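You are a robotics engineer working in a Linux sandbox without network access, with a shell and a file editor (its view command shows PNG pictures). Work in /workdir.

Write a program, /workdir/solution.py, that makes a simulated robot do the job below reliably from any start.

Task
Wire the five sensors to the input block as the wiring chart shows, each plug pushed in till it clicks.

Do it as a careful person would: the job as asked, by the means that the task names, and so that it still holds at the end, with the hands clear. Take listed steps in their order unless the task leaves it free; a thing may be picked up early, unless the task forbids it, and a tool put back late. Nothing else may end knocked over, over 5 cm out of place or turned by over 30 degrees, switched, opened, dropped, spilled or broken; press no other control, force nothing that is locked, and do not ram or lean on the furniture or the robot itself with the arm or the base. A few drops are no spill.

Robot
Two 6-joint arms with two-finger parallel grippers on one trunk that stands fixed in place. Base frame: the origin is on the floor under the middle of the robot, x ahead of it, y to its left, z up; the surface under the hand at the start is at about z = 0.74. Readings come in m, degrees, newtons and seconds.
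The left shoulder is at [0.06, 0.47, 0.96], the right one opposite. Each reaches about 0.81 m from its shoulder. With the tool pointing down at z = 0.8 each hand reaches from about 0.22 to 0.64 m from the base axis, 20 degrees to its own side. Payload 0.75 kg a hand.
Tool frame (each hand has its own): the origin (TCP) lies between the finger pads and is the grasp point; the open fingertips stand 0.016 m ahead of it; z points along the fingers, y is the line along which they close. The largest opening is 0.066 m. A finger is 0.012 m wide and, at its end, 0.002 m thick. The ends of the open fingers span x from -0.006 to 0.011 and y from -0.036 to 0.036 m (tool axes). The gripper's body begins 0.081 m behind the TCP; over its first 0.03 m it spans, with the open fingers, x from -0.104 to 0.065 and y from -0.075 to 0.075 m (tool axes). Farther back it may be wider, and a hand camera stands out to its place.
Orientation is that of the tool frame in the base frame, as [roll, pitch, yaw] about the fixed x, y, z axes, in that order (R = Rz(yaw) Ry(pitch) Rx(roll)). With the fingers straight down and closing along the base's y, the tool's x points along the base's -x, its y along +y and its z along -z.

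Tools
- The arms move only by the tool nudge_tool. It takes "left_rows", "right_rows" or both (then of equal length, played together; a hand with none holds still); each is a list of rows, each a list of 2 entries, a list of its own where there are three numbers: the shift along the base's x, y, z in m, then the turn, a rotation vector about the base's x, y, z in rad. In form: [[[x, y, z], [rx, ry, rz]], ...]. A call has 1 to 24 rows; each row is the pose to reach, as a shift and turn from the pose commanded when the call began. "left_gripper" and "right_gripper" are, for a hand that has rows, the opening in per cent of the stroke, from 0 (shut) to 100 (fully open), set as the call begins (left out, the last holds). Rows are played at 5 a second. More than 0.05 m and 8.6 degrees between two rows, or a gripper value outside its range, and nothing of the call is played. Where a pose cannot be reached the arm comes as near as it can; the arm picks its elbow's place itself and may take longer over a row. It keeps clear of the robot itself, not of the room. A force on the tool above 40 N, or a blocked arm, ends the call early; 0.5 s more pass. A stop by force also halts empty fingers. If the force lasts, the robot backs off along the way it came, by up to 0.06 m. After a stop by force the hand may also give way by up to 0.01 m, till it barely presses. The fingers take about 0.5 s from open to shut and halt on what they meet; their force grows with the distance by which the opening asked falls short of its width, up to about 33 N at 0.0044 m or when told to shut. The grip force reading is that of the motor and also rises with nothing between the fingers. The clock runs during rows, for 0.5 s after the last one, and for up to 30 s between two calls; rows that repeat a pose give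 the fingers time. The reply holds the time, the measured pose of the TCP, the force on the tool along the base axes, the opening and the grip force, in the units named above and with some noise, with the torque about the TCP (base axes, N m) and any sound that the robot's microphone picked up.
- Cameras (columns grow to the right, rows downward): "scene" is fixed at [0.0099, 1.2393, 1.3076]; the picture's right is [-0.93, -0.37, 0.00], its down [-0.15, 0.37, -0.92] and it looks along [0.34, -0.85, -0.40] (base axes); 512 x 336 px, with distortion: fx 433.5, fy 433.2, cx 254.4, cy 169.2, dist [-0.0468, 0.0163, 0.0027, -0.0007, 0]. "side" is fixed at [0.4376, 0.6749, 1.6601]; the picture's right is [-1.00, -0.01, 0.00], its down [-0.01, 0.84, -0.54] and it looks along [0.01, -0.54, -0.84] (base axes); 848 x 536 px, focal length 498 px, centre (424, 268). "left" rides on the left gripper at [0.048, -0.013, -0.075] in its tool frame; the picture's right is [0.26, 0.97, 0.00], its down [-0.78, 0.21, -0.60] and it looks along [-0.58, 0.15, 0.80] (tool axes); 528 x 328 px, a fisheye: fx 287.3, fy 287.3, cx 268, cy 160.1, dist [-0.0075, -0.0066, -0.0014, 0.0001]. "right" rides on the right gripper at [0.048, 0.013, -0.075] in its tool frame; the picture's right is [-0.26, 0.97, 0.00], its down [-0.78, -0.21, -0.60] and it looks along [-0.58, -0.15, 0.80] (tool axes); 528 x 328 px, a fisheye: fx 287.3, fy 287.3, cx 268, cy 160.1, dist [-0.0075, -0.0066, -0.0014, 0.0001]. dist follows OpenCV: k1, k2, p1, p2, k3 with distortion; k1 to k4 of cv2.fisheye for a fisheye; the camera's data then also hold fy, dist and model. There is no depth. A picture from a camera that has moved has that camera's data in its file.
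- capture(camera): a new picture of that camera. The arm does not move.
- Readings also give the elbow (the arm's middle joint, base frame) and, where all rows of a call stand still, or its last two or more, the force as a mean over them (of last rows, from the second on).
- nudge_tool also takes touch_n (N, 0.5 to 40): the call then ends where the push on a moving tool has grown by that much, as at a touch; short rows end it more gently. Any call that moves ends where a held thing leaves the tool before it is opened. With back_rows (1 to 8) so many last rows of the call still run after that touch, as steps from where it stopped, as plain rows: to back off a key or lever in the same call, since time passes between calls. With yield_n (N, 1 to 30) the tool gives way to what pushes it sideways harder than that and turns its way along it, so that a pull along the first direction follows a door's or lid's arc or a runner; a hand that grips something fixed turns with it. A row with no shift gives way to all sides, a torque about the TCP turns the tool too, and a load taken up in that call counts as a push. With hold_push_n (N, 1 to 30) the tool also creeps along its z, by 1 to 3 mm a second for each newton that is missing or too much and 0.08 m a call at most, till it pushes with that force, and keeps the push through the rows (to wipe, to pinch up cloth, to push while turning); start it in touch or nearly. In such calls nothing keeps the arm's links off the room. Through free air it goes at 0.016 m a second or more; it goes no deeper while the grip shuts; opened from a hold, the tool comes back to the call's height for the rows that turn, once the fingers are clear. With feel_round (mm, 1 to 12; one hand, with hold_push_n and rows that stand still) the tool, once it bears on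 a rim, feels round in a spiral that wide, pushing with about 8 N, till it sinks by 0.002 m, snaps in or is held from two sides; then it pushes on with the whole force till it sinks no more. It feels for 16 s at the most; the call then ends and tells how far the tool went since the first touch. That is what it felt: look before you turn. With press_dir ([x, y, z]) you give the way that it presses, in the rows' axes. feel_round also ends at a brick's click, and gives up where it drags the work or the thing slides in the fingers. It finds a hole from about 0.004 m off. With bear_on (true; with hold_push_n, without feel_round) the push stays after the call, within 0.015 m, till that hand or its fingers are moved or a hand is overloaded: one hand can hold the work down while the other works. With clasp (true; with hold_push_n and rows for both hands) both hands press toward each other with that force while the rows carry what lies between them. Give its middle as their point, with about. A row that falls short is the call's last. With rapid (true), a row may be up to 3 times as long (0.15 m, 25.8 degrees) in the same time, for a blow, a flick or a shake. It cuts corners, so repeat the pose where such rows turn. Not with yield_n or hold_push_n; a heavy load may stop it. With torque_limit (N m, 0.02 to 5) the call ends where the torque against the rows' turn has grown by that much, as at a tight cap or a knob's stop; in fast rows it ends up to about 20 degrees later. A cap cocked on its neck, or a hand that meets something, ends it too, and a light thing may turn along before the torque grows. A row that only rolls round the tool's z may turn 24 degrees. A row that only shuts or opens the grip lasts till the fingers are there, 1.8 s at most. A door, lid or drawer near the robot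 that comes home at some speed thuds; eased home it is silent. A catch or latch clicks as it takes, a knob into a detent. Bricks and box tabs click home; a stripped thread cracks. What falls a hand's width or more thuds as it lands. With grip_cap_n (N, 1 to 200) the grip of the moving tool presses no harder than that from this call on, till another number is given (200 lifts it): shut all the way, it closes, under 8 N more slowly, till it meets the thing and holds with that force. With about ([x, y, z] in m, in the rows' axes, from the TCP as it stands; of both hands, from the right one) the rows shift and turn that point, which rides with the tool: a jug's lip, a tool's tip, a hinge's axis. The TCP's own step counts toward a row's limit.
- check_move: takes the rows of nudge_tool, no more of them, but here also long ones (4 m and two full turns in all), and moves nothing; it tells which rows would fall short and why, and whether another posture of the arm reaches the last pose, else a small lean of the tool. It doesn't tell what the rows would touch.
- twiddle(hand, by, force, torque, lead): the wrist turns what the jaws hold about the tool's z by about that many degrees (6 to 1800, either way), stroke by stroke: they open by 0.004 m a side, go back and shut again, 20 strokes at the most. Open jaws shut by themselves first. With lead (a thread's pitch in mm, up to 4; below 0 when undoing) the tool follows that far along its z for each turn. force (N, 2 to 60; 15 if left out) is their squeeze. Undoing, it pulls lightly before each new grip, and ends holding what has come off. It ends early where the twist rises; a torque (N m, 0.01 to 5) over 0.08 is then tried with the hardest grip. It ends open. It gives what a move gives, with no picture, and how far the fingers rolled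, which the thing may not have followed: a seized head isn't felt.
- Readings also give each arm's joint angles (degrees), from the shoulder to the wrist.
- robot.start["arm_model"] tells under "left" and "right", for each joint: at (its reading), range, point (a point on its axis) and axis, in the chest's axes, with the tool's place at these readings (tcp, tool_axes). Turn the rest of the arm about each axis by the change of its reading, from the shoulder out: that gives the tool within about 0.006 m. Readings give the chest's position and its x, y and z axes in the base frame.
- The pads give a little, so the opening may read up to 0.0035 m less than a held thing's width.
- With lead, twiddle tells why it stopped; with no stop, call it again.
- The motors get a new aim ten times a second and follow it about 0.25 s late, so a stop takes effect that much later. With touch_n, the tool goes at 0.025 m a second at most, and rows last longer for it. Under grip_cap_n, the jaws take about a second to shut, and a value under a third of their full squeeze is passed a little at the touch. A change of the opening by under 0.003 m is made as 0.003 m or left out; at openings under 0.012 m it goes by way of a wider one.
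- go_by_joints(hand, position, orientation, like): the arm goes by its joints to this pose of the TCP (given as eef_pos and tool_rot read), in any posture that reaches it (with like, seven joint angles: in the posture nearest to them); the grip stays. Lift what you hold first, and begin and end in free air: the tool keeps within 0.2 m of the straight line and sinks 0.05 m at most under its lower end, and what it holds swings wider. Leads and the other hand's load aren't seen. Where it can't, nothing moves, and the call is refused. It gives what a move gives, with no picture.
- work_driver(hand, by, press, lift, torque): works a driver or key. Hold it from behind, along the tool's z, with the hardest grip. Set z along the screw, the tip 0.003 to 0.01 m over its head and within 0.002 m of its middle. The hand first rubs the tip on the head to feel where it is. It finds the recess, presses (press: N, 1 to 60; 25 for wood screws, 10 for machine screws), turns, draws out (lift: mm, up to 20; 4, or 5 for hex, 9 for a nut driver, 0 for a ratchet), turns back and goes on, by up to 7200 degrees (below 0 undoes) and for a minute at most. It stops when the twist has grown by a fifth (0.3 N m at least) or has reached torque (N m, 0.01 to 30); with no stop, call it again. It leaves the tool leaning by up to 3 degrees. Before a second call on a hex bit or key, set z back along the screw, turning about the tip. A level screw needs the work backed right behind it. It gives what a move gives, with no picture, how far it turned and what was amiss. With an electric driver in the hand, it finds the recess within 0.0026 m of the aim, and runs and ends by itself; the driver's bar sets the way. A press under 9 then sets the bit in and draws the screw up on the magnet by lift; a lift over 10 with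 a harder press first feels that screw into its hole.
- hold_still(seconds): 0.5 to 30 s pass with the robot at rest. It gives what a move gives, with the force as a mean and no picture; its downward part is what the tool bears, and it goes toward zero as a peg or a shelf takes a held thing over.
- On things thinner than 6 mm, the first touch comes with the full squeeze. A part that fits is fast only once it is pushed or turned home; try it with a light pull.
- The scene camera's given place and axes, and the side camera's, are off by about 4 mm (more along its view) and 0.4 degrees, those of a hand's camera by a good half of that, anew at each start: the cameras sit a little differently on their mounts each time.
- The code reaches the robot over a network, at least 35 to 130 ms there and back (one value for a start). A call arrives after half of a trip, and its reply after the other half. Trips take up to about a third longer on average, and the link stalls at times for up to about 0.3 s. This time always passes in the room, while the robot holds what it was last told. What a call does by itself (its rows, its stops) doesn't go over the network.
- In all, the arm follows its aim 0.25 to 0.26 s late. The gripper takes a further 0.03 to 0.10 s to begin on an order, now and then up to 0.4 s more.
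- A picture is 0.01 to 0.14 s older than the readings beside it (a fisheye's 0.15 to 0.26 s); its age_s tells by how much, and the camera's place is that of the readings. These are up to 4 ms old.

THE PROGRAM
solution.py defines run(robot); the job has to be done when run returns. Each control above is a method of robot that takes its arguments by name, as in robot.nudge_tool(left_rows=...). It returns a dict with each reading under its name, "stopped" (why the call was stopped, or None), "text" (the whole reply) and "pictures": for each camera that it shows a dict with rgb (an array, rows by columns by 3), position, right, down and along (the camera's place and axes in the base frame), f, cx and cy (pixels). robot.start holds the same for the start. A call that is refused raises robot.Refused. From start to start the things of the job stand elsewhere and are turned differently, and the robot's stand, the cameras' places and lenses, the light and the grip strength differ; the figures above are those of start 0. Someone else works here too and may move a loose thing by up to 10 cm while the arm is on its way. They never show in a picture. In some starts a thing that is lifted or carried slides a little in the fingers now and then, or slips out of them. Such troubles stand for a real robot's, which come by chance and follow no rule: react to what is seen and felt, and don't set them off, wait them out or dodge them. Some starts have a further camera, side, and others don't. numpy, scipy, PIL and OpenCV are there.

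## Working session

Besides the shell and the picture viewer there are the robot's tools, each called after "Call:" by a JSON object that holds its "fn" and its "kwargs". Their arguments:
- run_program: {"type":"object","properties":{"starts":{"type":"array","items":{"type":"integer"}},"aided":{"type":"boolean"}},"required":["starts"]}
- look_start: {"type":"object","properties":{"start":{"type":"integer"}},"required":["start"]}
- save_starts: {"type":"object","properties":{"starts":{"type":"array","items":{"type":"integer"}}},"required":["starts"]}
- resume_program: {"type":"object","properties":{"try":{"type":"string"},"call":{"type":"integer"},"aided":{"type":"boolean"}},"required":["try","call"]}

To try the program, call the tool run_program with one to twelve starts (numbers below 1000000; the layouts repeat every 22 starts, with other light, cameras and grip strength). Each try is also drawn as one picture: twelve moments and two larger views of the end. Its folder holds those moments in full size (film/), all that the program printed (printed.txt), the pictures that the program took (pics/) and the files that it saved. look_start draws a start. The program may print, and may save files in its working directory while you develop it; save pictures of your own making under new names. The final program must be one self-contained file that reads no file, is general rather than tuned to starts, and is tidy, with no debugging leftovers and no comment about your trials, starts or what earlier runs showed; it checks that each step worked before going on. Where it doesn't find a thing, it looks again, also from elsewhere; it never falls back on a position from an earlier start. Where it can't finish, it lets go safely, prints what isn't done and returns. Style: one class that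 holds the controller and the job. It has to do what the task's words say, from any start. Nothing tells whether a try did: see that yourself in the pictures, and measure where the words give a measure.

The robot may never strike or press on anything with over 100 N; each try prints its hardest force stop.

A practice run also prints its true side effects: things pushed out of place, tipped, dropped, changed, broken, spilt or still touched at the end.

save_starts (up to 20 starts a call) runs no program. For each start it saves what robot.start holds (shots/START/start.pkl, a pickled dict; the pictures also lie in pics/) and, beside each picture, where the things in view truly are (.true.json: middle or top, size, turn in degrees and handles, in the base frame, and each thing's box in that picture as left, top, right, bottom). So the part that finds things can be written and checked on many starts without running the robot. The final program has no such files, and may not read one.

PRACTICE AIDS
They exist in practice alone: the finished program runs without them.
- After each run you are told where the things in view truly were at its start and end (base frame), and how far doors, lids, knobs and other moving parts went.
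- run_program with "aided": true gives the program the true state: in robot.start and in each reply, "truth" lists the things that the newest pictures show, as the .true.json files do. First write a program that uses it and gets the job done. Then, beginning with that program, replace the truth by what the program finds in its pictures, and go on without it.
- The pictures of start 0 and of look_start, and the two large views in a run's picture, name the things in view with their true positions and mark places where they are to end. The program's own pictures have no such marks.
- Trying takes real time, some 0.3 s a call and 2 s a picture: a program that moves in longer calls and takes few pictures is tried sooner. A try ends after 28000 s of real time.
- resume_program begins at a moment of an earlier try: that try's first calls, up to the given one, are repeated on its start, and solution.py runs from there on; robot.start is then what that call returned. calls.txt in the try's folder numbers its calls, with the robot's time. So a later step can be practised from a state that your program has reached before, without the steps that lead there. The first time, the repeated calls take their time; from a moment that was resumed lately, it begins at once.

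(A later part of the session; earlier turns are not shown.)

Call:
{"fn": "run_program", "kwargs": {"starts": [880,881,882,883,884,885,886,887,888,889,890,891]}}

```text
start 880: the program ran to its end; ended at 772 s after 515 calls; force stops 2, the hardest at 40 N; side effects: none; picture: runs/079_start880/film.png
truly, at the start (base frame, m): sensor lead middle [0.353, 0.096, 0.744]; sensor plug middle [0.396, 0.426, 0.746], turned 170.0 degrees; sensor plug middle [0.34, -0.238, 0.746], turned -2.0 degrees; sensor lead middle [0.368, 0.173, 0.743]; sensor plug middle [0.346, 0.498, 0.747], turned -11.0 degrees; sensor plug middle [0.387, -0.158, 0.747], turned -176.0 degrees; sensor lead middle [0.484, 0.014, 0.743]; sensor plug middle [0.526, 0.346, 0.747], turned 175.0 degrees; sensor plug middle [0.429, -0.316, 0.747], turned 172.0 degrees; sensor lead middle [0.405, 0.098, 0.743]; sensor plug middle [0.411, 0.432, 0.747], turned 178.0 degrees; sensor plug middle [0.399, -0.237, 0.747], turned -3.0 degrees; sensor lead middle [0.453, 0.078, 0.744]; sensor plug middle [0.449, 0.412, 0.746], turned 2.0 degrees; sensor plug middle [0.51, -0.242, 0.747], turned -145.0 degrees
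truly, at the end (base frame, m): sensor lead middle [0.434, 0.042, 0.765]; sensor plug middle [0.549, 0.293, 0.789], turned -84.0 degrees; sensor plug middle [0.55, -0.21, 0.79], turned -90.0 degrees; sensor lead middle [0.422, 0.062, 0.76]; sensor plug middle [0.549, 0.241, 0.79], turned 14.0 degrees; sensor plug middle [0.55, -0.084, 0.79], turned -91.0 degrees; sensor lead middle [0.456, 0.132, 0.756]; sensor plug middle [0.549, 0.345, 0.789], turned 86.0 degrees; sensor plug middle [0.55, 0.0, 0.79], turned -90.0 degrees; sensor lead middle [0.445, 0.127, 0.768]; sensor plug middle [0.55, 0.397, 0.79], turned 89.0 degrees; sensor plug middle [0.55, -0.126, 0.79], turned 93.0 degrees; sensor lead middle [0.438, 0.202, 0.759]; sensor plug middle [0.55, 0.449, 0.79], turned -88.0 degrees; sensor plug middle [0.55, -0.042, 0.79], turned -92.0 degrees
The right hand lays its plug down to take it anew.
The left hand lays its plug down to take it anew.

start 881: the program ran to its end; ended at 669 s after 442 calls; force stops 0; side effects: none; picture: runs/079_start881/film.png
truly, at the start (base frame, m): sensor lead middle [0.251, 0.132, 0.743]; sensor plug middle [0.236, 0.467, 0.747], turned 2.0 degrees; sensor plug middle [0.266, -0.202, 0.747], turned -176.0 degrees; sensor lead middle [0.252, 0.195, 0.744]; sensor plug middle [0.281, 0.519, 0.746], turned -171.0 degrees; sensor plug middle [0.302, -0.108, 0.751], turned 32.0 degrees; sensor lead middle [0.294, 0.119, 0.745]; sensor plug middle [0.28, 0.444, 0.747], turned 8.0 degrees; sensor plug middle [0.323, -0.206, 0.746], turned 179.0 degrees; sensor lead middle [0.444, 0.195, 0.743]; sensor plug middle [0.439, 0.53, 0.747], turned 1.0 degrees; sensor plug middle [0.448, -0.14, 0.747], turned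 -179.0 degrees; sensor lead middle [0.334, 0.046, 0.743]; sensor plug middle [0.398, 0.372, 0.747], turned 169.0 degrees; sensor plug middle [0.272, -0.28, 0.747], turned -8.0 degrees; wiring chart middle [0.658, 0.099, 0.873], turned -88.0 degrees
truly, at the end (base frame, m): sensor lead middle [0.332, 0.044, 0.766]; sensor plug middle [0.45, 0.293, 0.79], turned -88.0 degrees; sensor plug middle [0.45, -0.21, 0.791], turned -83.0 degrees; sensor lead middle [0.328, 0.139, 0.757]; sensor plug middle [0.449, 0.242, 0.79], turned -89.0 degrees; sensor plug middle [0.45, -0.084, 0.79], turned -91.0 degrees; sensor lead middle [0.346, 0.143, 0.76]; sensor plug middle [0.45, 0.397, 0.79], turned 90.0 degrees; sensor plug middle [0.449, -0.125, 0.789], turned -164.0 degrees; sensor lead middle [0.328, 0.126, 0.759]; sensor plug middle [0.449, 0.345, 0.789], turned 83.0 degrees; sensor plug middle [0.45, 0.0, 0.79], turned 92.0 degrees; sensor lead middle [0.334, 0.202, 0.756]; sensor plug middle [0.449, 0.449, 0.79], turned 89.0 degrees; sensor plug middle [0.449, -0.041, 0.789], turned 108.0 degrees
The right hand lays its plug down to take it anew.

start 882: the program ran to its end; ended at 594 s after 400 calls; force stops 2, the hardest at 40 N; side effects: none; picture: runs/079_start882/film.png
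truly, at the start (base frame, m): sensor lead middle [0.313, 0.132, 0.743]; sensor plug middle [0.298, 0.466, 0.747], turned 1.0 degrees; sensor plug middle [0.352, -0.198, 0.747], turned -162.0 degrees; sensor lead middle [0.345, 0.188, 0.743]; sensor plug middle [0.334, 0.522, 0.747], turned -177.0 degrees; sensor plug middle [0.357, -0.147, 0.747], turned -178.0 degrees; sensor lead middle [0.287, -0.01, 0.743]; sensor plug middle [0.278, 0.324, 0.746], turned -3.0 degrees; sensor plug middle [0.294, -0.344, 0.746], turned -179.0 degrees; sensor lead middle [0.391, 0.132, 0.743]; sensor plug middle [0.377, 0.466, 0.747], turned 2.0 degrees; sensor plug middle [0.404, -0.203, 0.747], turned -177.0 degrees; sensor lead middle [0.377, -0.001, 0.743]; sensor plug middle [0.358, 0.333, 0.747], turned -176.0 degrees; sensor plug middle [0.397, -0.336, 0.747], turned -176.0 degrees
truly, at the end (base frame, m): sensor lead middle [0.385, 0.041, 0.766]; sensor plug middle [0.5, 0.293, 0.789], turned -31.0 degrees; sensor plug middle [0.499, -0.21, 0.791], turned 39.0 degrees; sensor lead middle [0.351, 0.092, 0.757]; sensor plug middle [0.5, 0.241, 0.79], turned 63.0 degrees; sensor plug middle [0.5, -0.084, 0.79], turned 94.0 degrees; sensor lead middle [0.358, 0.139, 0.757]; sensor plug middle [0.5, 0.345, 0.789], turned -85.0 degrees; sensor plug middle [0.5, 0.0, 0.79], turned -91.0 degrees; sensor lead middle [0.398, 0.136, 0.759]; sensor plug middle [0.5, 0.397, 0.79], turned 86.0 degrees; sensor plug middle [0.5, -0.126, 0.79], turned 95.0 degrees; sensor lead middle [0.393, 0.205, 0.757]; sensor plug middle [0.5, 0.449, 0.79], turned 87.0 degrees; sensor plug middle [0.499, -0.042, 0.79], turned 104.0 degrees
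The left hand missed a plug.

start 883: the program ran to its end; ended at 565 s after 392 calls; force stops 0; side effects: none; picture: runs/079_start883/film.png
truly, at the start (base frame, m): sensor lead middle [0.348, -0.031, 0.743]; sensor plug middle [0.339, 0.303, 0.747], turned 1.0 degrees; sensor plug middle [0.357, -0.366, 0.747], turned -177.0 degrees; sensor lead middle [0.386, 0.053, 0.743]; sensor plug middle [0.394, 0.387, 0.746], turned -178.0 degrees; sensor plug middle [0.386, -0.28, 0.746], turned 5.0 degrees; sensor lead middle [0.374, -0.032, 0.743]; sensor plug middle [0.374, 0.3, 0.747], turned -177.0 degrees; sensor plug middle [0.412, -0.361, 0.747], turned -175.0 degrees; sensor lead middle [0.463, -0.071, 0.743]; sensor plug middle [0.476, 0.264, 0.747], turned -3.0 degrees; sensor plug middle [0.449, -0.405, 0.747], turned 178.0 degrees; sensor lead middle [0.508, -0.01, 0.743]; sensor plug middle [0.532, 0.324, 0.747], turned 177.0 degrees; sensor plug middle [0.485, -0.344, 0.747], turned 176.0 degrees
truly, at the end (base frame, m): sensor lead middle [0.436, -0.109, 0.762]; sensor plug middle [0.55, 0.143, 0.789], turned -33.0 degrees; sensor plug middle [0.549, -0.36, 0.789], turned 98.0 degrees; sensor lead middle [0.406, -0.043, 0.755]; sensor plug middle [0.55, 0.091, 0.79], turned 88.0 degrees; sensor plug middle [0.549, -0.234, 0.789], turned 96.0 degrees; sensor lead middle [0.444, -0.01, 0.763]; sensor plug middle [0.549, 0.247, 0.789], turned 85.0 degrees; sensor plug middle [0.549, -0.276, 0.789], turned 96.0 degrees; sensor lead middle [0.439, 0.054, 0.758]; sensor plug middle [0.55, 0.299, 0.79], turned -86.0 degrees; sensor plug middle [0.55, -0.192, 0.79], turned -91.0 degrees; sensor lead middle [0.427, 0.028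, 0.758]; sensor plug middle [0.55, 0.195, 0.79], turned 88.0 degrees; sensor plug middle [0.55, -0.15, 0.79], turned -176.0 degrees

start 884: the program ran to its end; ended at 570 s after 391 calls; force stops 0; side effects: none; picture: runs/079_start884/film.png
truly, at the start (base frame, m): sensor lead middle [0.298, 0.085, 0.743]; sensor plug middle [0.299, 0.42, 0.747], turned 0.0 degrees; sensor plug middle [0.297, -0.249, 0.747], turned -179.0 degrees; sensor lead middle [0.343, 0.125, 0.743]; sensor plug middle [0.334, 0.46, 0.747], turned -178.0 degrees; sensor plug middle [0.354, -0.21, 0.747], turned -178.0 degrees; sensor lead middle [0.461, -0.033, 0.743]; sensor plug middle [0.476, 0.302, 0.747], turned 180.0 degrees; sensor plug middle [0.444, -0.367, 0.747], turned 177.0 degrees; sensor lead middle [0.397, 0.101, 0.744]; sensor plug middle [0.407, 0.43, 0.746], turned 2.0 degrees; sensor plug middle [0.436, -0.226, 0.748], turned -161.0 degrees; sensor lead middle [0.417, 0.035, 0.743]; sensor plug middle [0.442, 0.368, 0.746], turned 176.0 degrees; sensor plug middle [0.396, -0.296, 0.746], turned -16.0 degrees
truly, at the end (base frame, m): sensor lead middle [0.388, -0.001, 0.761]; sensor plug middle [0.5, 0.243, 0.79], turned -90.0 degrees; sensor plug middle [0.5, -0.26, 0.79], turned -90.0 degrees; sensor lead middle [0.395, 0.086, 0.76]; sensor plug middle [0.5, 0.347, 0.79], turned -88.0 degrees; sensor plug middle [0.5, -0.176, 0.79], turned -92.0 degrees; sensor lead middle [0.363, 0.094, 0.761]; sensor plug middle [0.5, 0.295, 0.79], turned 89.0 degrees; sensor plug middle [0.5, -0.05, 0.79], turned 157.0 degrees; sensor lead middle [0.374, 0.089, 0.759]; sensor plug middle [0.499, 0.192, 0.789], turned -87.0 degrees; sensor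 plug middle [0.5, -0.134, 0.79], turned -91.0 degrees; sensor lead middle [0.397, 0.136, 0.758]; sensor plug middle [0.5, 0.399, 0.79], turned 90.0 degrees; sensor plug middle [0.5, -0.092, 0.79], turned 91.0 degrees; wiring chart middle [0.708, 0.177, 0.873], turned -81.0 degrees

start 885: the program ran to its end; ended at 650 s after 441 calls; force stops 0; side effects: none; picture: runs/079_start885/film.png
truly, at the start (base frame, m): sensor lead middle [0.314, -0.091, 0.744]; sensor plug middle [0.319, 0.239, 0.747], turned -178.0 degrees; sensor plug middle [0.352, -0.421, 0.746], turned 6.0 degrees; sensor lead middle [0.268, 0.062, 0.743]; sensor plug middle [0.254, 0.394, 0.747], turned -176.0 degrees; sensor plug middle [0.316, -0.264, 0.747], turned -165.0 degrees; sensor lead middle [0.306, -0.013, 0.743]; sensor plug middle [0.325, 0.319, 0.746], turned -1.0 degrees; sensor plug middle [0.286, -0.344, 0.746], turned -170.0 degrees; sensor lead middle [0.388, 0.07, 0.743]; sensor plug middle [0.358, 0.397, 0.747], turned -173.0 degrees; sensor plug middle [0.437, -0.254, 0.747], turned -8.0 degrees; sensor lead middle [0.42, 0.024, 0.744]; sensor plug middle [0.44, 0.357, 0.746], turned 176.0 degrees; sensor plug middle [0.401, -0.31, 0.746], turned -3.0 degrees
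truly, at the end (base frame, m): sensor lead middle [0.348, 0.029, 0.762]; sensor plug middle [0.45, 0.297, 0.79], turned 89.0 degrees; sensor plug middle [0.45, -0.226, 0.79], turned 90.0 degrees; sensor lead middle [0.337, -0.054, 0.76]; sensor plug middle [0.45, 0.193, 0.79], turned 90.0 degrees; sensor plug middle [0.45, -0.31, 0.79], turned 90.0 degrees; sensor lead middle [0.306, -0.037, 0.758]; sensor plug middle [0.449, 0.141, 0.789], turned -86.0 degrees; sensor plug middle [0.45, -0.184, 0.79], turned -92.0 degrees; sensor lead middle [0.365, 0.056, 0.754]; sensor plug middle [0.449, 0.245, 0.79], turned -52.0 degrees; sensor plug middle [0.45, -0.1, 0.79], turned 89.0 degrees; sensor lead middle [0.351, 0.105, 0.758]; sensor plug middle [0.45, 0.349, 0.79], turned 90.0 degrees; sensor plug middle [0.45, -0.142, 0.79], turned 91.0 degrees
The right hand lays its plug down to take it anew.

start 886: the program ran to its end; ended at 561 s after 390 calls; force stops 1, the hardest at 40 N; side effects: none; picture: runs/079_start886/film.png
truly, at the start (base frame, m): sensor lead middle [0.31, 0.066, 0.743]; sensor plug middle [0.309, 0.4, 0.747], turned 0.0 degrees; sensor plug middle [0.311, -0.269, 0.747], turned -179.0 degrees; sensor lead middle [0.368, 0.121, 0.743]; sensor plug middle [0.372, 0.455, 0.747], turned 180.0 degrees; sensor plug middle [0.365, -0.214, 0.747], turned 180.0 degrees; sensor lead middle [0.415, 0.014, 0.743]; sensor plug middle [0.403, 0.348, 0.747], turned -174.0 degrees; sensor plug middle [0.425, -0.321, 0.747], turned -178.0 degrees; sensor lead middle [0.464, 0.156, 0.743]; sensor plug middle [0.46, 0.49, 0.746], turned 0.0 degrees; sensor plug middle [0.47, -0.179, 0.746], turned -173.0 degrees; sensor lead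 middle [0.467, 0.004, 0.744]; sensor plug middle [0.45, 0.336, 0.746], turned 0.0 degrees; sensor plug middle [0.498, -0.329, 0.746], turned -177.0 degrees
truly, at the end (base frame, m): sensor lead middle [0.386, -0.01, 0.763]; sensor plug middle [0.5, 0.243, 0.79], turned -57.0 degrees; sensor plug middle [0.5, -0.26, 0.79], turned -96.0 degrees; sensor lead middle [0.394, 0.088, 0.761]; sensor plug middle [0.5, 0.347, 0.79], turned -88.0 degrees; sensor plug middle [0.5, -0.176, 0.79], turned -101.0 degrees; sensor lead middle [0.381, 0.061, 0.755]; sensor plug middle [0.5, 0.191, 0.79], turned -89.0 degrees; sensor plug middle [0.5, -0.134, 0.79], turned -93.0 degrees; sensor lead middle [0.389, 0.158, 0.76]; sensor plug middle [0.499, 0.399, 0.79], turned 89.0 degrees; sensor plug middle [0.5, -0.092, 0.79], turned -101.0 degrees; sensor lead middle [0.377, 0.085, 0.758]; sensor plug middle [0.5, 0.295, 0.79], turned -89.0 degrees; sensor plug middle [0.5, -0.05, 0.79], turned -91.0 degrees; wiring chart middle [0.665, 0.094, 0.873], turned -92.0 degrees

start 887: the program ran to its end; ended at 624 s after 428 calls; force stops 0; side effects: none; picture: runs/079_start887/film.png
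truly, at the start (base frame, m): sensor lead middle [0.305, 0.037, 0.743]; sensor plug middle [0.313, 0.371, 0.747], turned -1.0 degrees; sensor plug middle [0.298, -0.298, 0.747], turned 180.0 degrees; sensor lead middle [0.345, 0.169, 0.743]; sensor plug middle [0.351, 0.503, 0.747], turned 180.0 degrees; sensor plug middle [0.342, -0.166, 0.747], turned 179.0 degrees; sensor lead middle [0.487, 0.015, 0.743]; sensor plug middle [0.476, 0.346, 0.747], turned 2.0 degrees; sensor plug middle [0.478, -0.318, 0.747], turned -180.0 degrees; sensor lead middle [0.467, 0.163, 0.743]; sensor plug middle [0.465, 0.498, 0.747], turned -1.0 degrees; sensor plug middle [0.472, -0.171, 0.747], turned -178.0 degrees; sensor lead middle [0.45, 0.096, 0.743]; sensor plug middle [0.441, 0.431, 0.747], turned -177.0 degrees; sensor plug middle [0.46, -0.239, 0.747], turned -178.0 degrees; wiring chart middle [0.748, 0.04, 0.873], turned -82.0 degrees
truly, at the end (base frame, m): sensor lead middle [0.386, 0.042, 0.764]; sensor plug middle [0.5, 0.293, 0.79], turned 59.0 degrees; sensor plug middle [0.5, -0.21, 0.79], turned -94.0 degrees; sensor lead middle [0.395, 0.141, 0.765]; sensor plug middle [0.5, 0.397, 0.79], turned 83.0 degrees; sensor plug middle [0.5, -0.126, 0.79], turned 93.0 degrees; sensor lead middle [0.384, 0.204, 0.758]; sensor plug middle [0.5, 0.449, 0.79], turned 88.0 degrees; sensor plug middle [0.5, -0.042, 0.79], turned -106.0 degrees; sensor lead middle [0.429, 0.167, 0.759]; sensor plug middle [0.499, 0.345, 0.79], turned 94.0 degrees; sensor plug middle [0.5, 0.0, 0.79], turned -91.0 degrees; sensor lead middle [0.368, 0.075, 0.755]; sensor plug middle [0.499, 0.241, 0.789], turned -65.0 degrees; sensor plug middle [0.5, -0.084, 0.79], turned -114.0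 degrees
Trying again: a plug slipped out of the left hand.

start 888: the program ran to its end; ended at 585 s after 405 calls; force stops 0; side effects: none; picture: runs/079_start888/film.png
truly, at the start (base frame, m): sensor lead middle [0.379, -0.041, 0.744]; sensor plug middle [0.367, 0.292, 0.746], turned 1.0 degrees; sensor plug middle [0.391, -0.374, 0.746], turned 176.0 degrees; sensor lead middle [0.383, 0.029, 0.745]; sensor plug middle [0.373, 0.363, 0.746], turned 1.0 degrees; sensor plug middle [0.433, -0.3, 0.746], turned -161.0 degrees; sensor lead middle [0.445, 0.021, 0.743]; sensor plug middle [0.417, 0.354, 0.746], turned 4.0 degrees; sensor plug middle [0.457, -0.31, 0.746], turned 172.0 degrees; sensor lead middle [0.457, 0.103, 0.744]; sensor plug middle [0.436, 0.436, 0.746], turned -177.0 degrees; sensor plug middle [0.493, -0.226, 0.746], turned 12.0 degrees; sensor lead middle [0.522, 0.036, 0.743]; sensor plug middle [0.518, 0.371, 0.747], turned -178.0 degrees; sensor plug middle [0.529, -0.299, 0.747], turned -179.0 degrees
truly, at the end (base frame, m): sensor lead middle [0.439, -0.014, 0.761]; sensor plug middle [0.55, 0.243, 0.79], turned -89.0 degrees; sensor plug middle [0.55, -0.26, 0.79], turned -92.0 degrees; sensor lead middle [0.444, 0.083, 0.769]; sensor plug middle [0.55, 0.347, 0.79], turned -91.0 degrees; sensor plug middle [0.55, -0.176, 0.79], turned -89.0 degrees; sensor lead middle [0.429, 0.047, 0.758]; sensor plug middle [0.55, 0.191, 0.79], turned -90.0 degrees; sensor plug middle [0.549, -0.135, 0.789], turned -89.0 degrees; sensor lead middle [0.435, 0.153, 0.756]; sensor plug middle [0.549, 0.399, 0.789], turned 86.0 degrees; sensor plug middle [0.549, -0.092, 0.789], turned 94.0 degrees; sensor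 lead middle [0.483, 0.099, 0.759]; sensor plug middle [0.55, 0.295, 0.789], turned 86.0 degrees; sensor plug middle [0.55, -0.05, 0.79], turned 89.0 degrees

start 889: the program ran to its end; ended at 600 s after 392 calls; force stops 0; side effects: none; picture: runs/079_start889/film.png
truly, at the start (base frame, m): sensor lead middle [0.244, -0.057, 0.743]; sensor plug middle [0.267, 0.272, 0.747], turned -180.0 degrees; sensor plug middle [0.242, -0.388, 0.747], turned -177.0 degrees; sensor lead middle [0.286, -0.122, 0.744]; sensor plug middle [0.219, 0.203, 0.747], turned 22.0 degrees; sensor plug middle [0.323, -0.454, 0.746], turned -172.0 degrees; sensor lead middle [0.362, -0.116, 0.743]; sensor plug middle [0.355, 0.218, 0.747], turned -176.0 degrees; sensor plug middle [0.368, -0.451, 0.747], turned -179.0 degrees; sensor lead middle [0.329, -0.017, 0.743]; sensor plug middle [0.336, 0.317, 0.747], turned -2.0 degrees; sensor plug middle [0.35, -0.349, 0.747], turned -166.0 degrees; sensor lead middle [0.439, -0.196, 0.743]; sensor plug middle [0.393, 0.136, 0.747], turned -172.0 degrees; sensor plug middle [0.488, -0.527, 0.747], turned -171.0 degrees; wiring chart middle [0.686, -0.148, 0.873], turned -74.0 degrees
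truly, at the end (base frame, m): sensor lead middle [0.334, -0.108, 0.766]; sensor plug middle [0.45, 0.143, 0.789], turned -54.0 degrees; sensor plug middle [0.45, -0.36, 0.79], turned -90.0 degrees; sensor lead middle [0.298, -0.084, 0.758]; sensor plug middle [0.45, 0.091, 0.79], turned -90.0 degrees; sensor plug middle [0.45, -0.234, 0.79], turned -91.0 degrees; sensor lead middle [0.341, 0.051, 0.757]; sensor plug middle [0.449, 0.299, 0.789], turned 60.0 degrees; sensor plug middle [0.45, -0.192, 0.79], turned -135.0 degrees; sensor lead middle [0.347, -0.013, 0.758]; sensor plug middle [0.45, 0.247, 0.79], turned -76.0 degrees; sensor plug middle [0.45, -0.276, 0.79], turned -105.0 degrees; sensor lead middle [0.311, 0.016, 0.759]; sensor plug middle [0.45, 0.195, 0.79], turned 88.0 degrees; sensor plug middle [0.449, -0.15, 0.79], turned 157.0 degrees

start 890: the program ran to its end; ended at 704 s after 478 calls; force stops 0; side effects: none; picture: runs/079_start890/film.png
truly, at the start (base frame, m): sensor lead middle [0.354, -0.117, 0.746]; sensor plug middle [0.317, 0.21, 0.746], turned 6.0 degrees; sensor plug middle [0.387, -0.439, 0.746], turned 166.0 degrees; sensor lead middle [0.354, 0.084, 0.744]; sensor plug middle [0.369, 0.418, 0.746], turned 178.0 degrees; sensor plug middle [0.347, -0.25, 0.746], turned 5.0 degrees; sensor lead middle [0.38, -0.042, 0.743]; sensor plug middle [0.392, 0.292, 0.747], turned 180.0 degrees; sensor plug middle [0.358, -0.375, 0.747], turned 178.0 degrees; sensor lead middle [0.426, 0.069, 0.743]; sensor plug middle [0.45, 0.403, 0.747], turned -4.0 degrees; sensor plug middle [0.401, -0.265, 0.747], turned 177.0 degrees; sensor lead middle [0.461, -0.104, 0.743]; sensor plug middle [0.446,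 0.23, 0.747], turned -177.0 degrees; sensor plug middle [0.477, -0.438, 0.747], turned -177.0 degrees
truly, at the end (base frame, m): sensor lead middle [0.392, 0.035, 0.761]; sensor plug middle [0.5, 0.297, 0.79], turned -89.0 degrees; sensor plug middle [0.5, -0.226, 0.79], turned -91.0 degrees; sensor lead middle [0.393, -0.043, 0.764]; sensor plug middle [0.5, 0.193, 0.789], turned 87.0 degrees; sensor plug middle [0.5, -0.31, 0.789], turned 93.0 degrees; sensor lead middle [0.377, -0.009, 0.754]; sensor plug middle [0.5, 0.141, 0.79], turned 82.0 degrees; sensor plug middle [0.5, -0.184, 0.79], turned 140.0 degrees; sensor lead middle [0.361, 0.038, 0.757]; sensor plug middle [0.5, 0.245, 0.79], turned 88.0 degrees; sensor plug middle [0.498, -0.1, 0.789], turned -158.0 degrees; sensor lead middle [0.396, 0.088, 0.758]; sensor plug middle [0.499, 0.349, 0.79], turned -85.0 degrees; sensor plug middle [0.5, -0.142, 0.79], turned 94.0 degrees
The left hand missed a plug.
The left hand lays its plug down to take it anew.

start 891: the program ran to its end; ended at 579 s after 385 calls; force stops 1, the hardest at 40 N; side effects: none; picture: runs/079_start891/film.png
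truly, at the start (base frame, m): sensor lead middle [0.367, -0.043, 0.743]; sensor plug middle [0.352, 0.281, 0.747], turned -9.0 degrees; sensor plug middle [0.388, -0.367, 0.747], turned -26.0 degrees; sensor lead middle [0.362, -0.074, 0.744]; sensor plug middle [0.383, 0.26, 0.746], turned -5.0 degrees; sensor plug middle [0.343, -0.408, 0.746], turned 176.0 degrees; sensor lead middle [0.409, 0.046, 0.744]; sensor plug middle [0.421, 0.378, 0.746], turned -177.0 degrees; sensor plug middle [0.423, -0.285, 0.746], turned 3.0 degrees; sensor lead middle [0.417, 0.044, 0.743]; sensor plug middle [0.377, 0.371, 0.747], turned -171.0 degrees; sensor plug middle [0.462, -0.284, 0.747], turned -175.0 degrees; sensor lead middle [0.513, 0.042, 0.743]; sensor plug middle [0.527, 0.376, 0.747], turned 179.0 degrees; sensor plug middle [0.499, -0.293, 0.747], turned 178.0 degrees
truly, at the end (base frame, m): sensor lead middle [0.436, -0.059, 0.762]; sensor plug middle [0.549, 0.193, 0.789], turned -29.0 degrees; sensor plug middle [0.55, -0.31, 0.79], turned 91.0 degrees; sensor lead middle [0.393, -0.026, 0.759]; sensor plug middle [0.55, 0.141, 0.789], turned -86.0 degrees; sensor plug middle [0.55, -0.184, 0.79], turned -91.0 degrees; sensor lead middle [0.447, 0.037, 0.759]; sensor plug middle [0.55, 0.297, 0.789], turned 86.0 degrees; sensor plug middle [0.55, -0.226, 0.789], turned 95.0 degrees; sensor lead middle [0.444, 0.098, 0.757]; sensor plug middle [0.55, 0.349, 0.79], turned 67.0 degrees; sensor plug middle [0.55, -0.142, 0.79], turned -111.0 degrees; sensor lead middle [0.404, 0.073, 0.757]; sensor plug middle [0.549, 0.245, 0.789], turned 85.0 degrees; sensor plug middle [0.55, -0.1, 0.79], turned 152.0 degrees
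```

```bash
cd /workdir && cmp solution.py dev/final_v3.py && echo same
```

```text
same
```

Call:
{"fn": "run_program", "kwargs": {"starts": [892,893,894,895,896,897,898,899,900,901]}}

```text
start 892: the program ran to its end; ended at 748 s after 491 calls; force stops 1, the hardest at 40 N; side effects: none; picture: runs/080_start892/film.png
truly, at the start (base frame, m): sensor lead middle [0.316, 0.105, 0.743]; sensor plug middle [0.317, 0.44, 0.747], turned 0.0 degrees; sensor plug middle [0.315, -0.23, 0.747], turned 180.0 degrees; sensor lead middle [0.37, 0.165, 0.745]; sensor plug middle [0.372, 0.499, 0.747], turned 180.0 degrees; sensor plug middle [0.348, -0.167, 0.746], turned -13.0 degrees; sensor lead middle [0.335, 0.017, 0.745]; sensor plug middle [0.385, 0.346, 0.746], turned 167.0 degrees; sensor plug middle [0.328, -0.316, 0.746], turned -1.0 degrees; sensor lead middle [0.389, 0.055, 0.743]; sensor plug middle [0.419, 0.388, 0.747], turned -5.0 degrees; sensor plug middle [0.358, -0.279, 0.747], turned 176.0 degrees; sensor lead middle [0.443, 0.045, 0.743]; sensor plug middle [0.457, 0.38, 0.747], turned 179.0 degrees; sensor plug middle [0.431, -0.289, 0.747], turned 178.0 degrees
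truly, at the end (base frame, m): sensor lead middle [0.384, 0.039, 0.763]; sensor plug middle [0.499, 0.293, 0.789], turned -82.0 degrees; sensor plug middle [0.499, -0.21, 0.789], turned -149.0 degrees; sensor lead middle [0.354, 0.076, 0.756]; sensor plug middle [0.499, 0.241, 0.79], turned 90.0 degrees; sensor plug middle [0.499, -0.084, 0.789], turned 89.0 degrees; sensor lead middle [0.402, 0.136, 0.763]; sensor plug middle [0.5, 0.397, 0.79], turned 90.0 degrees; sensor plug middle [0.5, -0.126, 0.789], turned 86.0 degrees; sensor lead middle [0.387, 0.201, 0.755]; sensor plug middle [0.5, 0.449, 0.79], turned -82.0 degrees; sensor plug middle [0.5, -0.042, 0.79], turned -91.0 degrees; sensor lead middle [0.354, 0.162, 0.758]; sensor plug middle [0.5, 0.345, 0.79], turned 89.0 degrees; sensor plug middle [0.5, 0.0, 0.79], turned -97.0 degrees
Trying again: a plug slipped out of the left hand.

start 893: the program ran to its end; ended at 659 s after 432 calls; force stops 1, the hardest at 40 N; side effects: none; picture: runs/080_start893/film.png
truly, at the start (base frame, m): sensor lead middle [0.339, 0.066, 0.743]; sensor plug middle [0.305, 0.399, 0.747], turned 6.0 degrees; sensor plug middle [0.374, -0.267, 0.747], turned 3.0 degrees; sensor lead middle [0.37, 0.253, 0.743]; sensor plug middle [0.374, 0.587, 0.747], turned 180.0 degrees; sensor plug middle [0.391, -0.08, 0.747], turned -168.0 degrees; sensor lead middle [0.423, 0.099, 0.744]; sensor plug middle [0.375, 0.42, 0.747], turned -173.0 degrees; sensor plug middle [0.494, -0.226, 0.747], turned -175.0 degrees; sensor lead middle [0.406, 0.18, 0.743]; sensor plug middle [0.41, 0.51, 0.746], turned 9.0 degrees; sensor plug middle [0.398, -0.153, 0.747], turned 177.0 degrees; sensor lead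 middle [0.461, 0.057, 0.743]; sensor plug middle [0.481, 0.387, 0.746], turned -3.0 degrees; sensor plug middle [0.42, -0.272, 0.746], turned 178.0 degrees
truly, at the end (base frame, m): sensor lead middle [0.392, 0.237, 0.759]; sensor plug middle [0.5, 0.499, 0.79], turned -82.0 degrees; sensor plug middle [0.5, 0.008, 0.789], turned -102.0 degrees; sensor lead middle [0.395, 0.183, 0.757]; sensor plug middle [0.499, 0.446, 0.789], turned -83.0 degrees; sensor plug middle [0.499, -0.076, 0.789], turned -98.0 degrees; sensor lead middle [0.356, 0.208, 0.756]; sensor plug middle [0.5, 0.395, 0.79], turned 88.0 degrees; sensor plug middle [0.5, 0.05, 0.789], turned 111.0 degrees; sensor lead middle [0.399, 0.106, 0.756]; sensor plug middle [0.5, 0.343, 0.79], turned -89.0 degrees; sensor plug middle [0.5, -0.16, 0.79], turned 92.0 degrees; sensor lead middle [0.373, 0.12, 0.76]; sensor plug middle [0.499, 0.291, 0.789], turned 84.0 degrees; sensor plug middle [0.5, -0.034, 0.79], turned 91.0 degrees

start 894: the program ran to its end; ended at 573 s after 390 calls; force stops 2, the hardest at 40 N; side effects: none; picture: runs/080_start894/film.png
truly, at the start (base frame, m): sensor lead middle [0.35, 0.008, 0.743]; sensor plug middle [0.335, 0.342, 0.747], turned 2.0 degrees; sensor plug middle [0.364, -0.327, 0.747], turned -177.0 degrees; sensor lead middle [0.376, 0.075, 0.743]; sensor plug middle [0.366, 0.41, 0.747], turned -178.0 degrees; sensor plug middle [0.387, -0.259, 0.747], turned -178.0 degrees; sensor lead middle [0.526, 0.109, 0.743]; sensor plug middle [0.527, 0.442, 0.747], turned -8.0 degrees; sensor plug middle [0.523, -0.226, 0.747], turned 179.0 degrees; sensor lead middle [0.45, 0.02, 0.743]; sensor plug middle [0.475, 0.354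, 0.747], turned -4.0 degrees; sensor plug middle [0.425, -0.313, 0.747], turned 176.0 degrees; sensor lead middle [0.495, 0.049, 0.743]; sensor plug middle [0.539, 0.371, 0.748], turned -57.0 degrees; sensor plug middle [0.504, -0.283, 0.747], turned 178.0 degrees
truly, at the end (base frame, m): sensor lead middle [0.446, 0.084, 0.765]; sensor plug middle [0.549, 0.347, 0.789], turned -22.0 degrees; sensor plug middle [0.55, -0.176, 0.79], turned -136.0 degrees; sensor lead middle [0.436, -0.008, 0.764]; sensor plug middle [0.549, 0.243, 0.79], turned 60.0 degrees; sensor plug middle [0.55, -0.26, 0.79], turned -103.0 degrees; sensor lead middle [0.432, 0.156, 0.757]; sensor plug middle [0.549, 0.399, 0.789], turned 85.0 degrees; sensor plug middle [0.55, -0.091, 0.79], turned 95.0 degrees; sensor lead middle [0.414, 0.04, 0.756]; sensor plug middle [0.55, 0.191, 0.79], turned -79.0 degrees; sensor plug middle [0.55, -0.134, 0.79], turned -115.0 degrees; sensor lead middle [0.412, 0.093, 0.758]; sensor plug middle [0.549, 0.295, 0.79], turned 86.0 degrees; sensor plug middle [0.549, -0.05, 0.789], turned -95.0 degrees

start 895: the program ran to its end; ended at 590 s after 399 calls; force stops 0; side effects: none; picture: runs/080_start895/film.png
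truly, at the start (base frame, m): sensor lead middle [0.32, -0.047, 0.743]; sensor plug middle [0.312, 0.287, 0.746], turned 1.0 degrees; sensor plug middle [0.34, -0.38, 0.747], turned -160.0 degrees; sensor lead middle [0.392, 0.13, 0.743]; sensor plug middle [0.447, 0.457, 0.747], turned 171.0 degrees; sensor plug middle [0.353, -0.199, 0.747], turned -9.0 degrees; sensor lead middle [0.455, -0.084, 0.743]; sensor plug middle [0.48, 0.25, 0.747], turned 179.0 degrees; sensor plug middle [0.429, -0.418, 0.747], turned 176.0 degrees; sensor lead middle [0.419, 0.031, 0.743]; sensor plug middle [0.403, 0.363, 0.748], turned -156.0 degrees; sensor plug middle [0.414, -0.301, 0.747], turned 0.0 degrees; sensor lead middle [0.367, -0.144, 0.743]; sensor plug middle [0.449, 0.178, 0.747], turned -24.0 degrees; sensor plug middle [0.302, -0.471, 0.747], turned 169.0 degrees
truly, at the end (base frame, m): sensor lead middle [0.396, -0.064, 0.757]; sensor plug middle [0.499, 0.193, 0.789], turned -83.0 degrees; sensor plug middle [0.499, -0.31, 0.789], turned -98.0 degrees; sensor lead middle [0.399, 0.042, 0.76]; sensor plug middle [0.499, 0.297, 0.789], turned -84.0 degrees; sensor plug middle [0.5, -0.226, 0.79], turned -91.0 degrees; sensor lead middle [0.368, 0.042, 0.756]; sensor plug middle [0.499, 0.245, 0.789], turned 85.0 degrees; sensor plug middle [0.499, -0.1, 0.789], turned -179.0 degrees; sensor lead middle [0.401, -0.013, 0.767]; sensor plug middle [0.499, 0.142, 0.79], turned 89.0 degrees; sensor plug middle [0.5, -0.184, 0.79], turned -119.0 degrees; sensor lead middle [0.412, 0.073, 0.759]; sensor plug middle [0.5, 0.349, 0.79], turned -89.0 degrees; sensor plug middle [0.499, -0.143, 0.79], turned -92.0 degrees

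start 896: the program ran to its end; ended at 658 s after 422 calls; force stops 0; side effects: none; picture: runs/080_start896/film.png
truly, at the start (base frame, m): sensor lead middle [0.29, 0.097, 0.743]; sensor plug middle [0.295, 0.431, 0.747], turned -1.0 degrees; sensor plug middle [0.285, -0.238, 0.747], turned -180.0 degrees; sensor lead middle [0.364, -0.019, 0.743]; sensor plug middle [0.346, 0.316, 0.747], turned -176.0 degrees; sensor plug middle [0.383, -0.353, 0.747], turned -177.0 degrees; sensor lead middle [0.382, 0.098, 0.743]; sensor plug middle [0.373, 0.432, 0.747], turned -175.0 degrees; sensor plug middle [0.389, -0.237, 0.747], turned -178.0 degrees; sensor lead middle [0.446, 0.12, 0.743]; sensor plug middle [0.467, 0.454, 0.747], turned -4.0 degrees; sensor plug middle [0.425, -0.214, 0.747], turned 177.0 degrees; sensor lead middle [0.485, 0.023, 0.743]; sensor plug middle [0.474, 0.357, 0.747], turned -177.0 degrees; sensor plug middle [0.498, -0.312, 0.747], turned -178.0 degrees
truly, at the end (base frame, m): sensor lead middle [0.384, -0.009, 0.766]; sensor plug middle [0.5, 0.243, 0.79], turned 29.0 degrees; sensor plug middle [0.5, -0.26, 0.789], turned -120.0 degrees; sensor lead middle [0.348, 0.022, 0.757]; sensor plug middle [0.5, 0.191, 0.789], turned -86.0 degrees; sensor plug middle [0.5, -0.134, 0.79], turned -92.0 degrees; sensor lead middle [0.396, 0.086, 0.76]; sensor plug middle [0.5, 0.347, 0.79], turned -89.0 degrees; sensor plug middle [0.5, -0.176, 0.79], turned -141.0 degrees; sensor lead middle [0.389, 0.153, 0.757]; sensor plug middle [0.5, 0.399, 0.79], turned 89.0 degrees; sensor plug middle [0.5, -0.092, 0.79], turned 92.0 degrees; sensor lead middle [0.354, 0.102, 0.758]; sensor plug middle [0.5, 0.295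, 0.79], turned 87.0 degrees; sensor plug middle [0.5, -0.05, 0.79], turned 93.0 degrees
The left hand lays its plug down to take it anew.

start 897: the program ran to its end; ended at 627 s after 429 calls; force stops 0; side effects: none; picture: runs/080_start897/film.png
truly, at the start (base frame, m): sensor lead middle [0.248, 0.044, 0.743]; sensor plug middle [0.246, 0.379, 0.747], turned 0.0 degrees; sensor plug middle [0.249, -0.291, 0.747], turned -179.0 degrees; sensor lead middle [0.282, 0.121, 0.743]; sensor plug middle [0.289, 0.456, 0.747], turned 179.0 degrees; sensor plug middle [0.275, -0.214, 0.747], turned 179.0 degrees; sensor lead middle [0.337, -0.005, 0.743]; sensor plug middle [0.343, 0.33, 0.747], turned -178.0 degrees; sensor plug middle [0.331, -0.34, 0.747], turned 179.0 degrees; sensor lead middle [0.409, 0.153, 0.743]; sensor plug middle [0.436, 0.48, 0.746], turned -7.0 degrees; sensor plug middle [0.364, -0.168, 0.747], turned 159.0 degrees; sensor lead middle [0.401, 0.026, 0.745]; sensor plug middle [0.403, 0.356, 0.746], turned -8.0 degrees; sensor plug middle [0.369, -0.303, 0.746], turned 174.0 degrees
truly, at the end (base frame, m): sensor lead middle [0.337, -0.009, 0.76]; sensor plug middle [0.45, 0.243, 0.79], turned -90.0 degrees; sensor plug middle [0.45, -0.26, 0.79], turned -90.0 degrees; sensor lead middle [0.344, 0.085, 0.76]; sensor plug middle [0.449, 0.347, 0.79], turned -106.0 degrees; sensor plug middle [0.45, -0.176, 0.79], turned -98.0 degrees; sensor lead middle [0.292, 0.026, 0.759]; sensor plug middle [0.45, 0.191, 0.79], turned -88.0 degrees; sensor plug middle [0.45, -0.134, 0.789], turned -95.0 degrees; sensor lead middle [0.363, 0.177, 0.756]; sensor plug middle [0.45, 0.295, 0.79], turned -90.0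 degrees; sensor plug middle [0.449, -0.049, 0.789], turned -96.0 degrees; sensor lead middle [0.345, 0.138, 0.758]; sensor plug middle [0.449, 0.399, 0.79], turned -86.0 degrees; sensor plug middle [0.45, -0.092, 0.789], turned -94.0 degrees
The left hand lays its plug down to take it anew.

start 898: the program ran to its end; ended at 564 s after 394 calls; force stops 0; side effects: none; picture: runs/080_start898/film.png
truly, at the start (base frame, m): sensor lead middle [0.4, -0.187, 0.743]; sensor plug middle [0.369, 0.146, 0.747], turned 5.0 degrees; sensor plug middle [0.431, -0.52, 0.747], turned -174.0 degrees; sensor lead middle [0.342, -0.063, 0.743]; sensor plug middle [0.334, 0.271, 0.747], turned -178.0 degrees; sensor plug middle [0.352, -0.398, 0.747], turned -178.0 degrees; sensor lead middle [0.523, 0.029, 0.743]; sensor plug middle [0.532, 0.362, 0.747], turned 175.0 degrees; sensor plug middle [0.522, -0.303, 0.747], turned -178.0 degrees; sensor lead middle [0.46, -0.06, 0.743]; sensor plug middle [0.463, 0.275, 0.747], turned -1.0 degrees; sensor plug middle [0.457, -0.395, 0.747], turned -180.0 degrees; sensor lead middle [0.537, -0.064, 0.744]; sensor plug middle [0.551, 0.269, 0.746], turned 178.0 degrees; sensor plug middle [0.538, -0.399, 0.746], turned 0.0 degrees
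truly, at the end (base frame, m): sensor lead middle [0.394, -0.063, 0.758]; sensor plug middle [0.55, 0.091, 0.79], turned 82.0 degrees; sensor plug middle [0.55, -0.234, 0.79], turned 98.0 degrees; sensor lead middle [0.444, -0.017, 0.758]; sensor plug middle [0.55, 0.247, 0.79], turned -87.0 degrees; sensor plug middle [0.55, -0.276, 0.79], turned -92.0 degrees; sensor lead middle [0.447, 0.044, 0.757]; sensor plug middle [0.549, 0.298, 0.79], turned -87.0 degrees; sensor plug middle [0.55, -0.192, 0.79], turned -91.0 degrees; sensor lead middle [0.438, -0.107, 0.758]; sensor plug middle [0.55, 0.143, 0.79], turned -69.0 degrees; sensor plug middle [0.55, -0.36, 0.79], turned -94.0 degrees; sensor lead middle [0.435, -0.014, 0.762]; sensor plug middle [0.55, 0.195, 0.79], turned 90.0 degrees; sensor plug middle [0.55, -0.15, 0.79], turned 91.0 degrees

start 899: the program ran to its end; ended at 609 s after 412 calls; force stops 0; side effects: none; picture: runs/080_start899/film.png
truly, at the start (base frame, m): sensor lead middle [0.346, 0.044, 0.743]; sensor plug middle [0.341, 0.379, 0.747], turned 1.0 degrees; sensor plug middle [0.35, -0.29, 0.747], turned -178.0 degrees; sensor lead middle [0.389, 0.025, 0.743]; sensor plug middle [0.394, 0.36, 0.747], turned 180.0 degrees; sensor plug middle [0.385, -0.31, 0.747], turned 180.0 degrees; sensor lead middle [0.477, 0.063, 0.743]; sensor plug middle [0.503, 0.394, 0.746], turned 1.0 degrees; sensor plug middle [0.437, -0.268, 0.746], turned 175.0 degrees; sensor lead middle [0.488, 0.051, 0.744]; sensor plug middle [0.441, 0.37, 0.746], turned -7.0 degrees; sensor plug middle [0.533, -0.268, 0.747], turned 177.0 degrees; sensor lead middle [0.499, -0.032, 0.743]; sensor plug middle [0.516, 0.3, 0.747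], turned -3.0 degrees; sensor plug middle [0.481, -0.365, 0.747], turned -173.0 degrees
truly, at the end (base frame, m): sensor lead middle [0.444, 0.039, 0.762]; sensor plug middle [0.549, 0.297, 0.789], turned 56.0 degrees; sensor plug middle [0.55, -0.226, 0.79], turned -109.0 degrees; sensor lead middle [0.439, -0.048, 0.763]; sensor plug middle [0.55, 0.193, 0.79], turned -86.0 degrees; sensor plug middle [0.55, -0.31, 0.79], turned -90.0 degrees; sensor lead middle [0.428, 0.008, 0.757]; sensor plug middle [0.55, 0.141, 0.79], turned 83.0 degrees; sensor plug middle [0.55, -0.184, 0.79], turned -98.0 degrees; sensor lead middle [0.41, 0.036, 0.76]; sensor plug middle [0.549, 0.245, 0.789], turned -86.0 degrees; sensor plug middle [0.55, -0.1, 0.789], turned -93.0 degrees; sensor lead middle [0.439, 0.107, 0.755]; sensor plug middle [0.55, 0.349, 0.79], turned 90.0 degrees; sensor plug middle [0.549, -0.141, 0.789], turned 136.0 degrees

start 900: the program ran to its end; ended at 627 s after 412 calls; force stops 1, the hardest at 40 N; side effects: none; picture: runs/080_start900/film.png
truly, at the start (base frame, m): sensor lead middle [0.489, 0.019, 0.743]; sensor plug middle [0.532, 0.347, 0.746], turned -9.0 degrees; sensor plug middle [0.432, -0.3, 0.747], turned -173.0 degrees; sensor lead middle [0.378, 0.05, 0.743]; sensor plug middle [0.387, 0.385, 0.747], turned 179.0 degrees; sensor plug middle [0.373, -0.285, 0.747], turned -179.0 degrees; sensor lead middle [0.409, 0.123, 0.744]; sensor plug middle [0.415, 0.456, 0.746], turned 177.0 degrees; sensor plug middle [0.484, -0.189, 0.747], turned 33.0 degrees; sensor lead middle [0.468, 0.183, 0.743]; sensor plug middle [0.458, 0.518, 0.747], turned 2.0 degrees; sensor plug middle [0.492,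 -0.15, 0.747], turned -171.0 degrees; sensor lead middle [0.519, 0.09, 0.744]; sensor plug middle [0.498, 0.402, 0.746], turned 161.0 degrees; sensor plug middle [0.529, -0.232, 0.746], turned 1.0 degrees
truly, at the end (base frame, m): sensor lead middle [0.429, 0.148, 0.756]; sensor plug middle [0.55, 0.345, 0.79], turned -78.0 degrees; sensor plug middle [0.55, 0.0, 0.79], turned -90.0 degrees; sensor lead middle [0.437, 0.044, 0.761]; sensor plug middle [0.55, 0.293, 0.79], turned -27.0 degrees; sensor plug middle [0.55, -0.21, 0.79], turned -72.0 degrees; sensor lead middle [0.442, 0.137, 0.764]; sensor plug middle [0.549, 0.397, 0.789], turned -83.0 degrees; sensor plug middle [0.55, -0.126, 0.79], turned -90.0 degrees; sensor lead middle [0.454, 0.134, 0.755]; sensor plug middle [0.55, 0.241, 0.789], turned 44.0 degrees; sensor plug middle [0.55, -0.084, 0.79], turned -99.0 degrees; sensor lead middle [0.436, 0.201, 0.76]; sensor plug middle [0.55, 0.449, 0.79], turned -88.0 degrees; sensor plug middle [0.55, -0.042, 0.79], turned -92.0 degrees

start 901: the program ran to its end; ended at 724 s after 472 calls; force stops 2, the hardest at 40 N; side effects: none; picture: runs/080_start901/film.png
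truly, at the start (base frame, m): sensor lead middle [0.419, 0.118, 0.743]; sensor plug middle [0.401, 0.453, 0.747], turned 3.0 degrees; sensor plug middle [0.436, -0.216, 0.747], turned -176.0 degrees; sensor lead middle [0.536, 0.233, 0.743]; sensor plug middle [0.488, 0.561, 0.746], turned -179.0 degrees; sensor plug middle [0.601, -0.094, 0.746], turned 8.0 degrees; sensor lead middle [0.486, 0.155, 0.743]; sensor plug middle [0.48, 0.49, 0.747], turned 0.0 degrees; sensor plug middle [0.49, -0.179, 0.747], turned -179.0 degrees; sensor lead middle [0.526, 0.193, 0.744]; sensor plug middle [0.521, 0.527, 0.746], turned -176.0 degrees; sensor plug middle [0.522, -0.141, 0.746], turned -1.0 degrees; sensor lead middle [0.562, 0.098, 0.744]; sensor plug middle [0.582, 0.432, 0.746], turned 180.0 degrees; sensor plug middle [0.543, -0.236, 0.746], turned -3.0 degrees
truly, at the end (base frame, m): sensor lead middle [0.488, 0.24, 0.762]; sensor plug middle [0.599, 0.499, 0.79], turned 89.0 degrees; sensor plug middle [0.599, 0.009, 0.79], turned -97.0 degrees; sensor lead middle [0.509, 0.199, 0.76]; sensor plug middle [0.6, 0.395, 0.79], turned 89.0 degrees; sensor plug middle [0.6, 0.05, 0.79], turned -91.0 degrees; sensor lead middle [0.495, 0.109, 0.759]; sensor plug middle [0.6, 0.343, 0.79], turned -90.0 degrees; sensor plug middle [0.6, -0.16, 0.79], turned -90.0 degrees; sensor lead middle [0.498, 0.185, 0.76]; sensor plug middle [0.599, 0.447, 0.79], turned -89.0 degrees; sensor plug middle [0.6, -0.076, 0.79], turned -90.0 degrees; sensor lead middle [0.467, 0.151, 0.759]; sensor plug middle [0.6, 0.291, 0.79], turned 89.0 degrees; sensor plug middle [0.6, -0.034, 0.79], turned 100.0 degrees
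The right hand lays its plug down to take it anew.
The left hand lays its plug down to take it anew.
```

View /workdir/runs/080_start901/film.png

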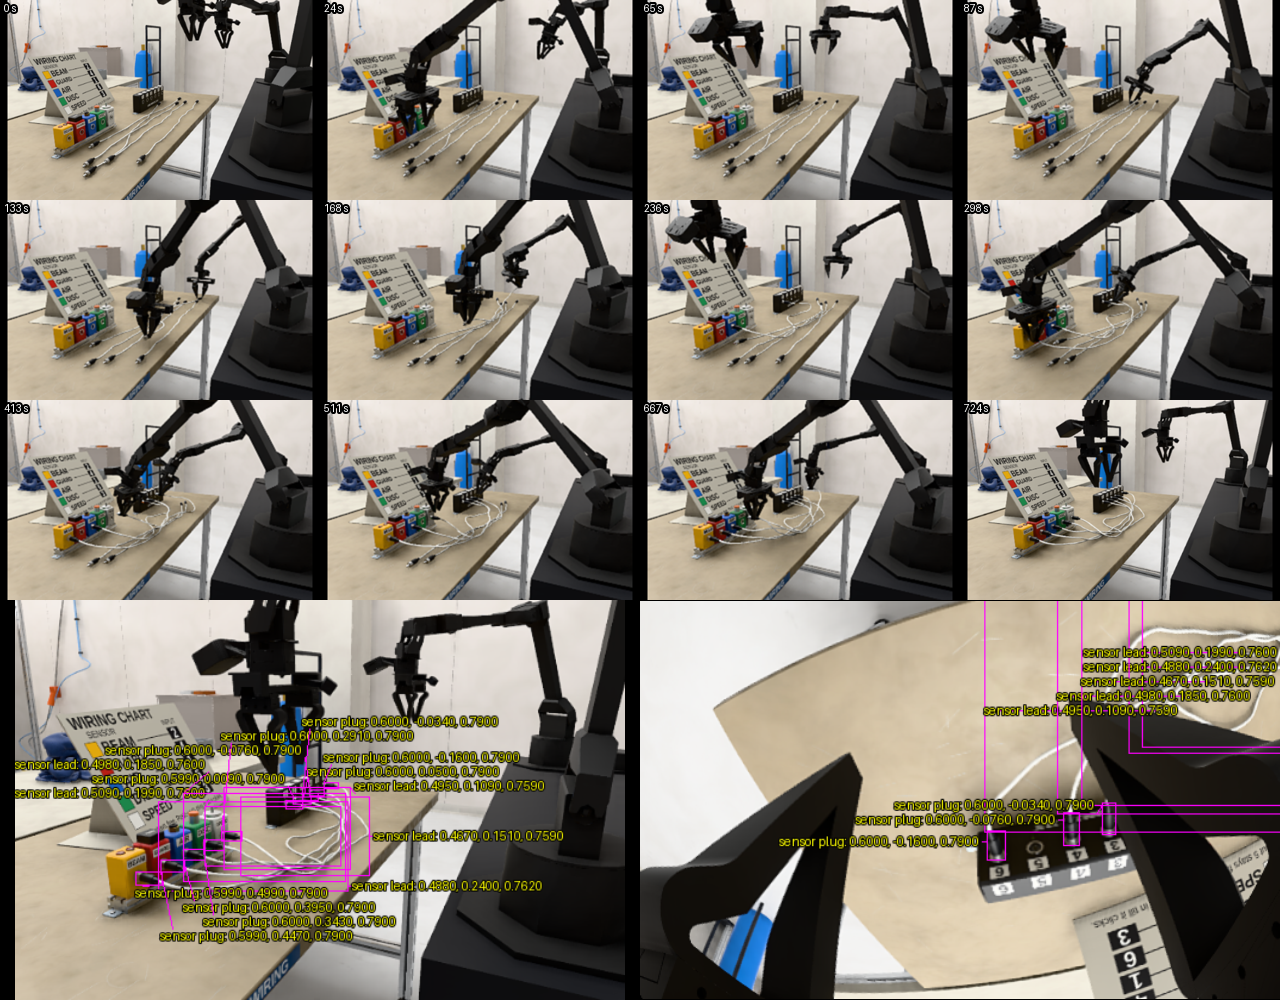

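```bash
cd /workdir && cmp solution.py dev/final_v3.py && cmp solution.py runs/080_start901/solution.py && echo "tested file is in place"; grep -nE "open\(|pickle|truth|# dev|traceback|/workdir" solution.py; grep -nE "^(import|from|class) " solution.py; grep -h "" runs/079_*/printed.txt runs/080_*/printed.txt | sort | uniq -c; grep -l "lays its plug" runs/079_*/printed.txt runs/080_*/printed.txt | wc -l
```

```text
tested file is in place
2:from contextlib import suppress
3:from itertools import product
4:from types import SimpleNamespace as Record
6:import cv2
7:import numpy as np
8:from scipy.ndimage import binary_fill_holes, distance_transform_edt, map_coordinates
9:from scipy.optimize import least_squares, linear_sum_assignment, minimize
10:from scipy.spatial.transform import Rotation
554:class Wiring:
      5 The left hand lays its plug down to take it anew.
      2 The left hand missed a plug.
      4 The right hand lays its plug down to take it anew.
      2 Trying again: a plug slipped out of the left hand.
7
```

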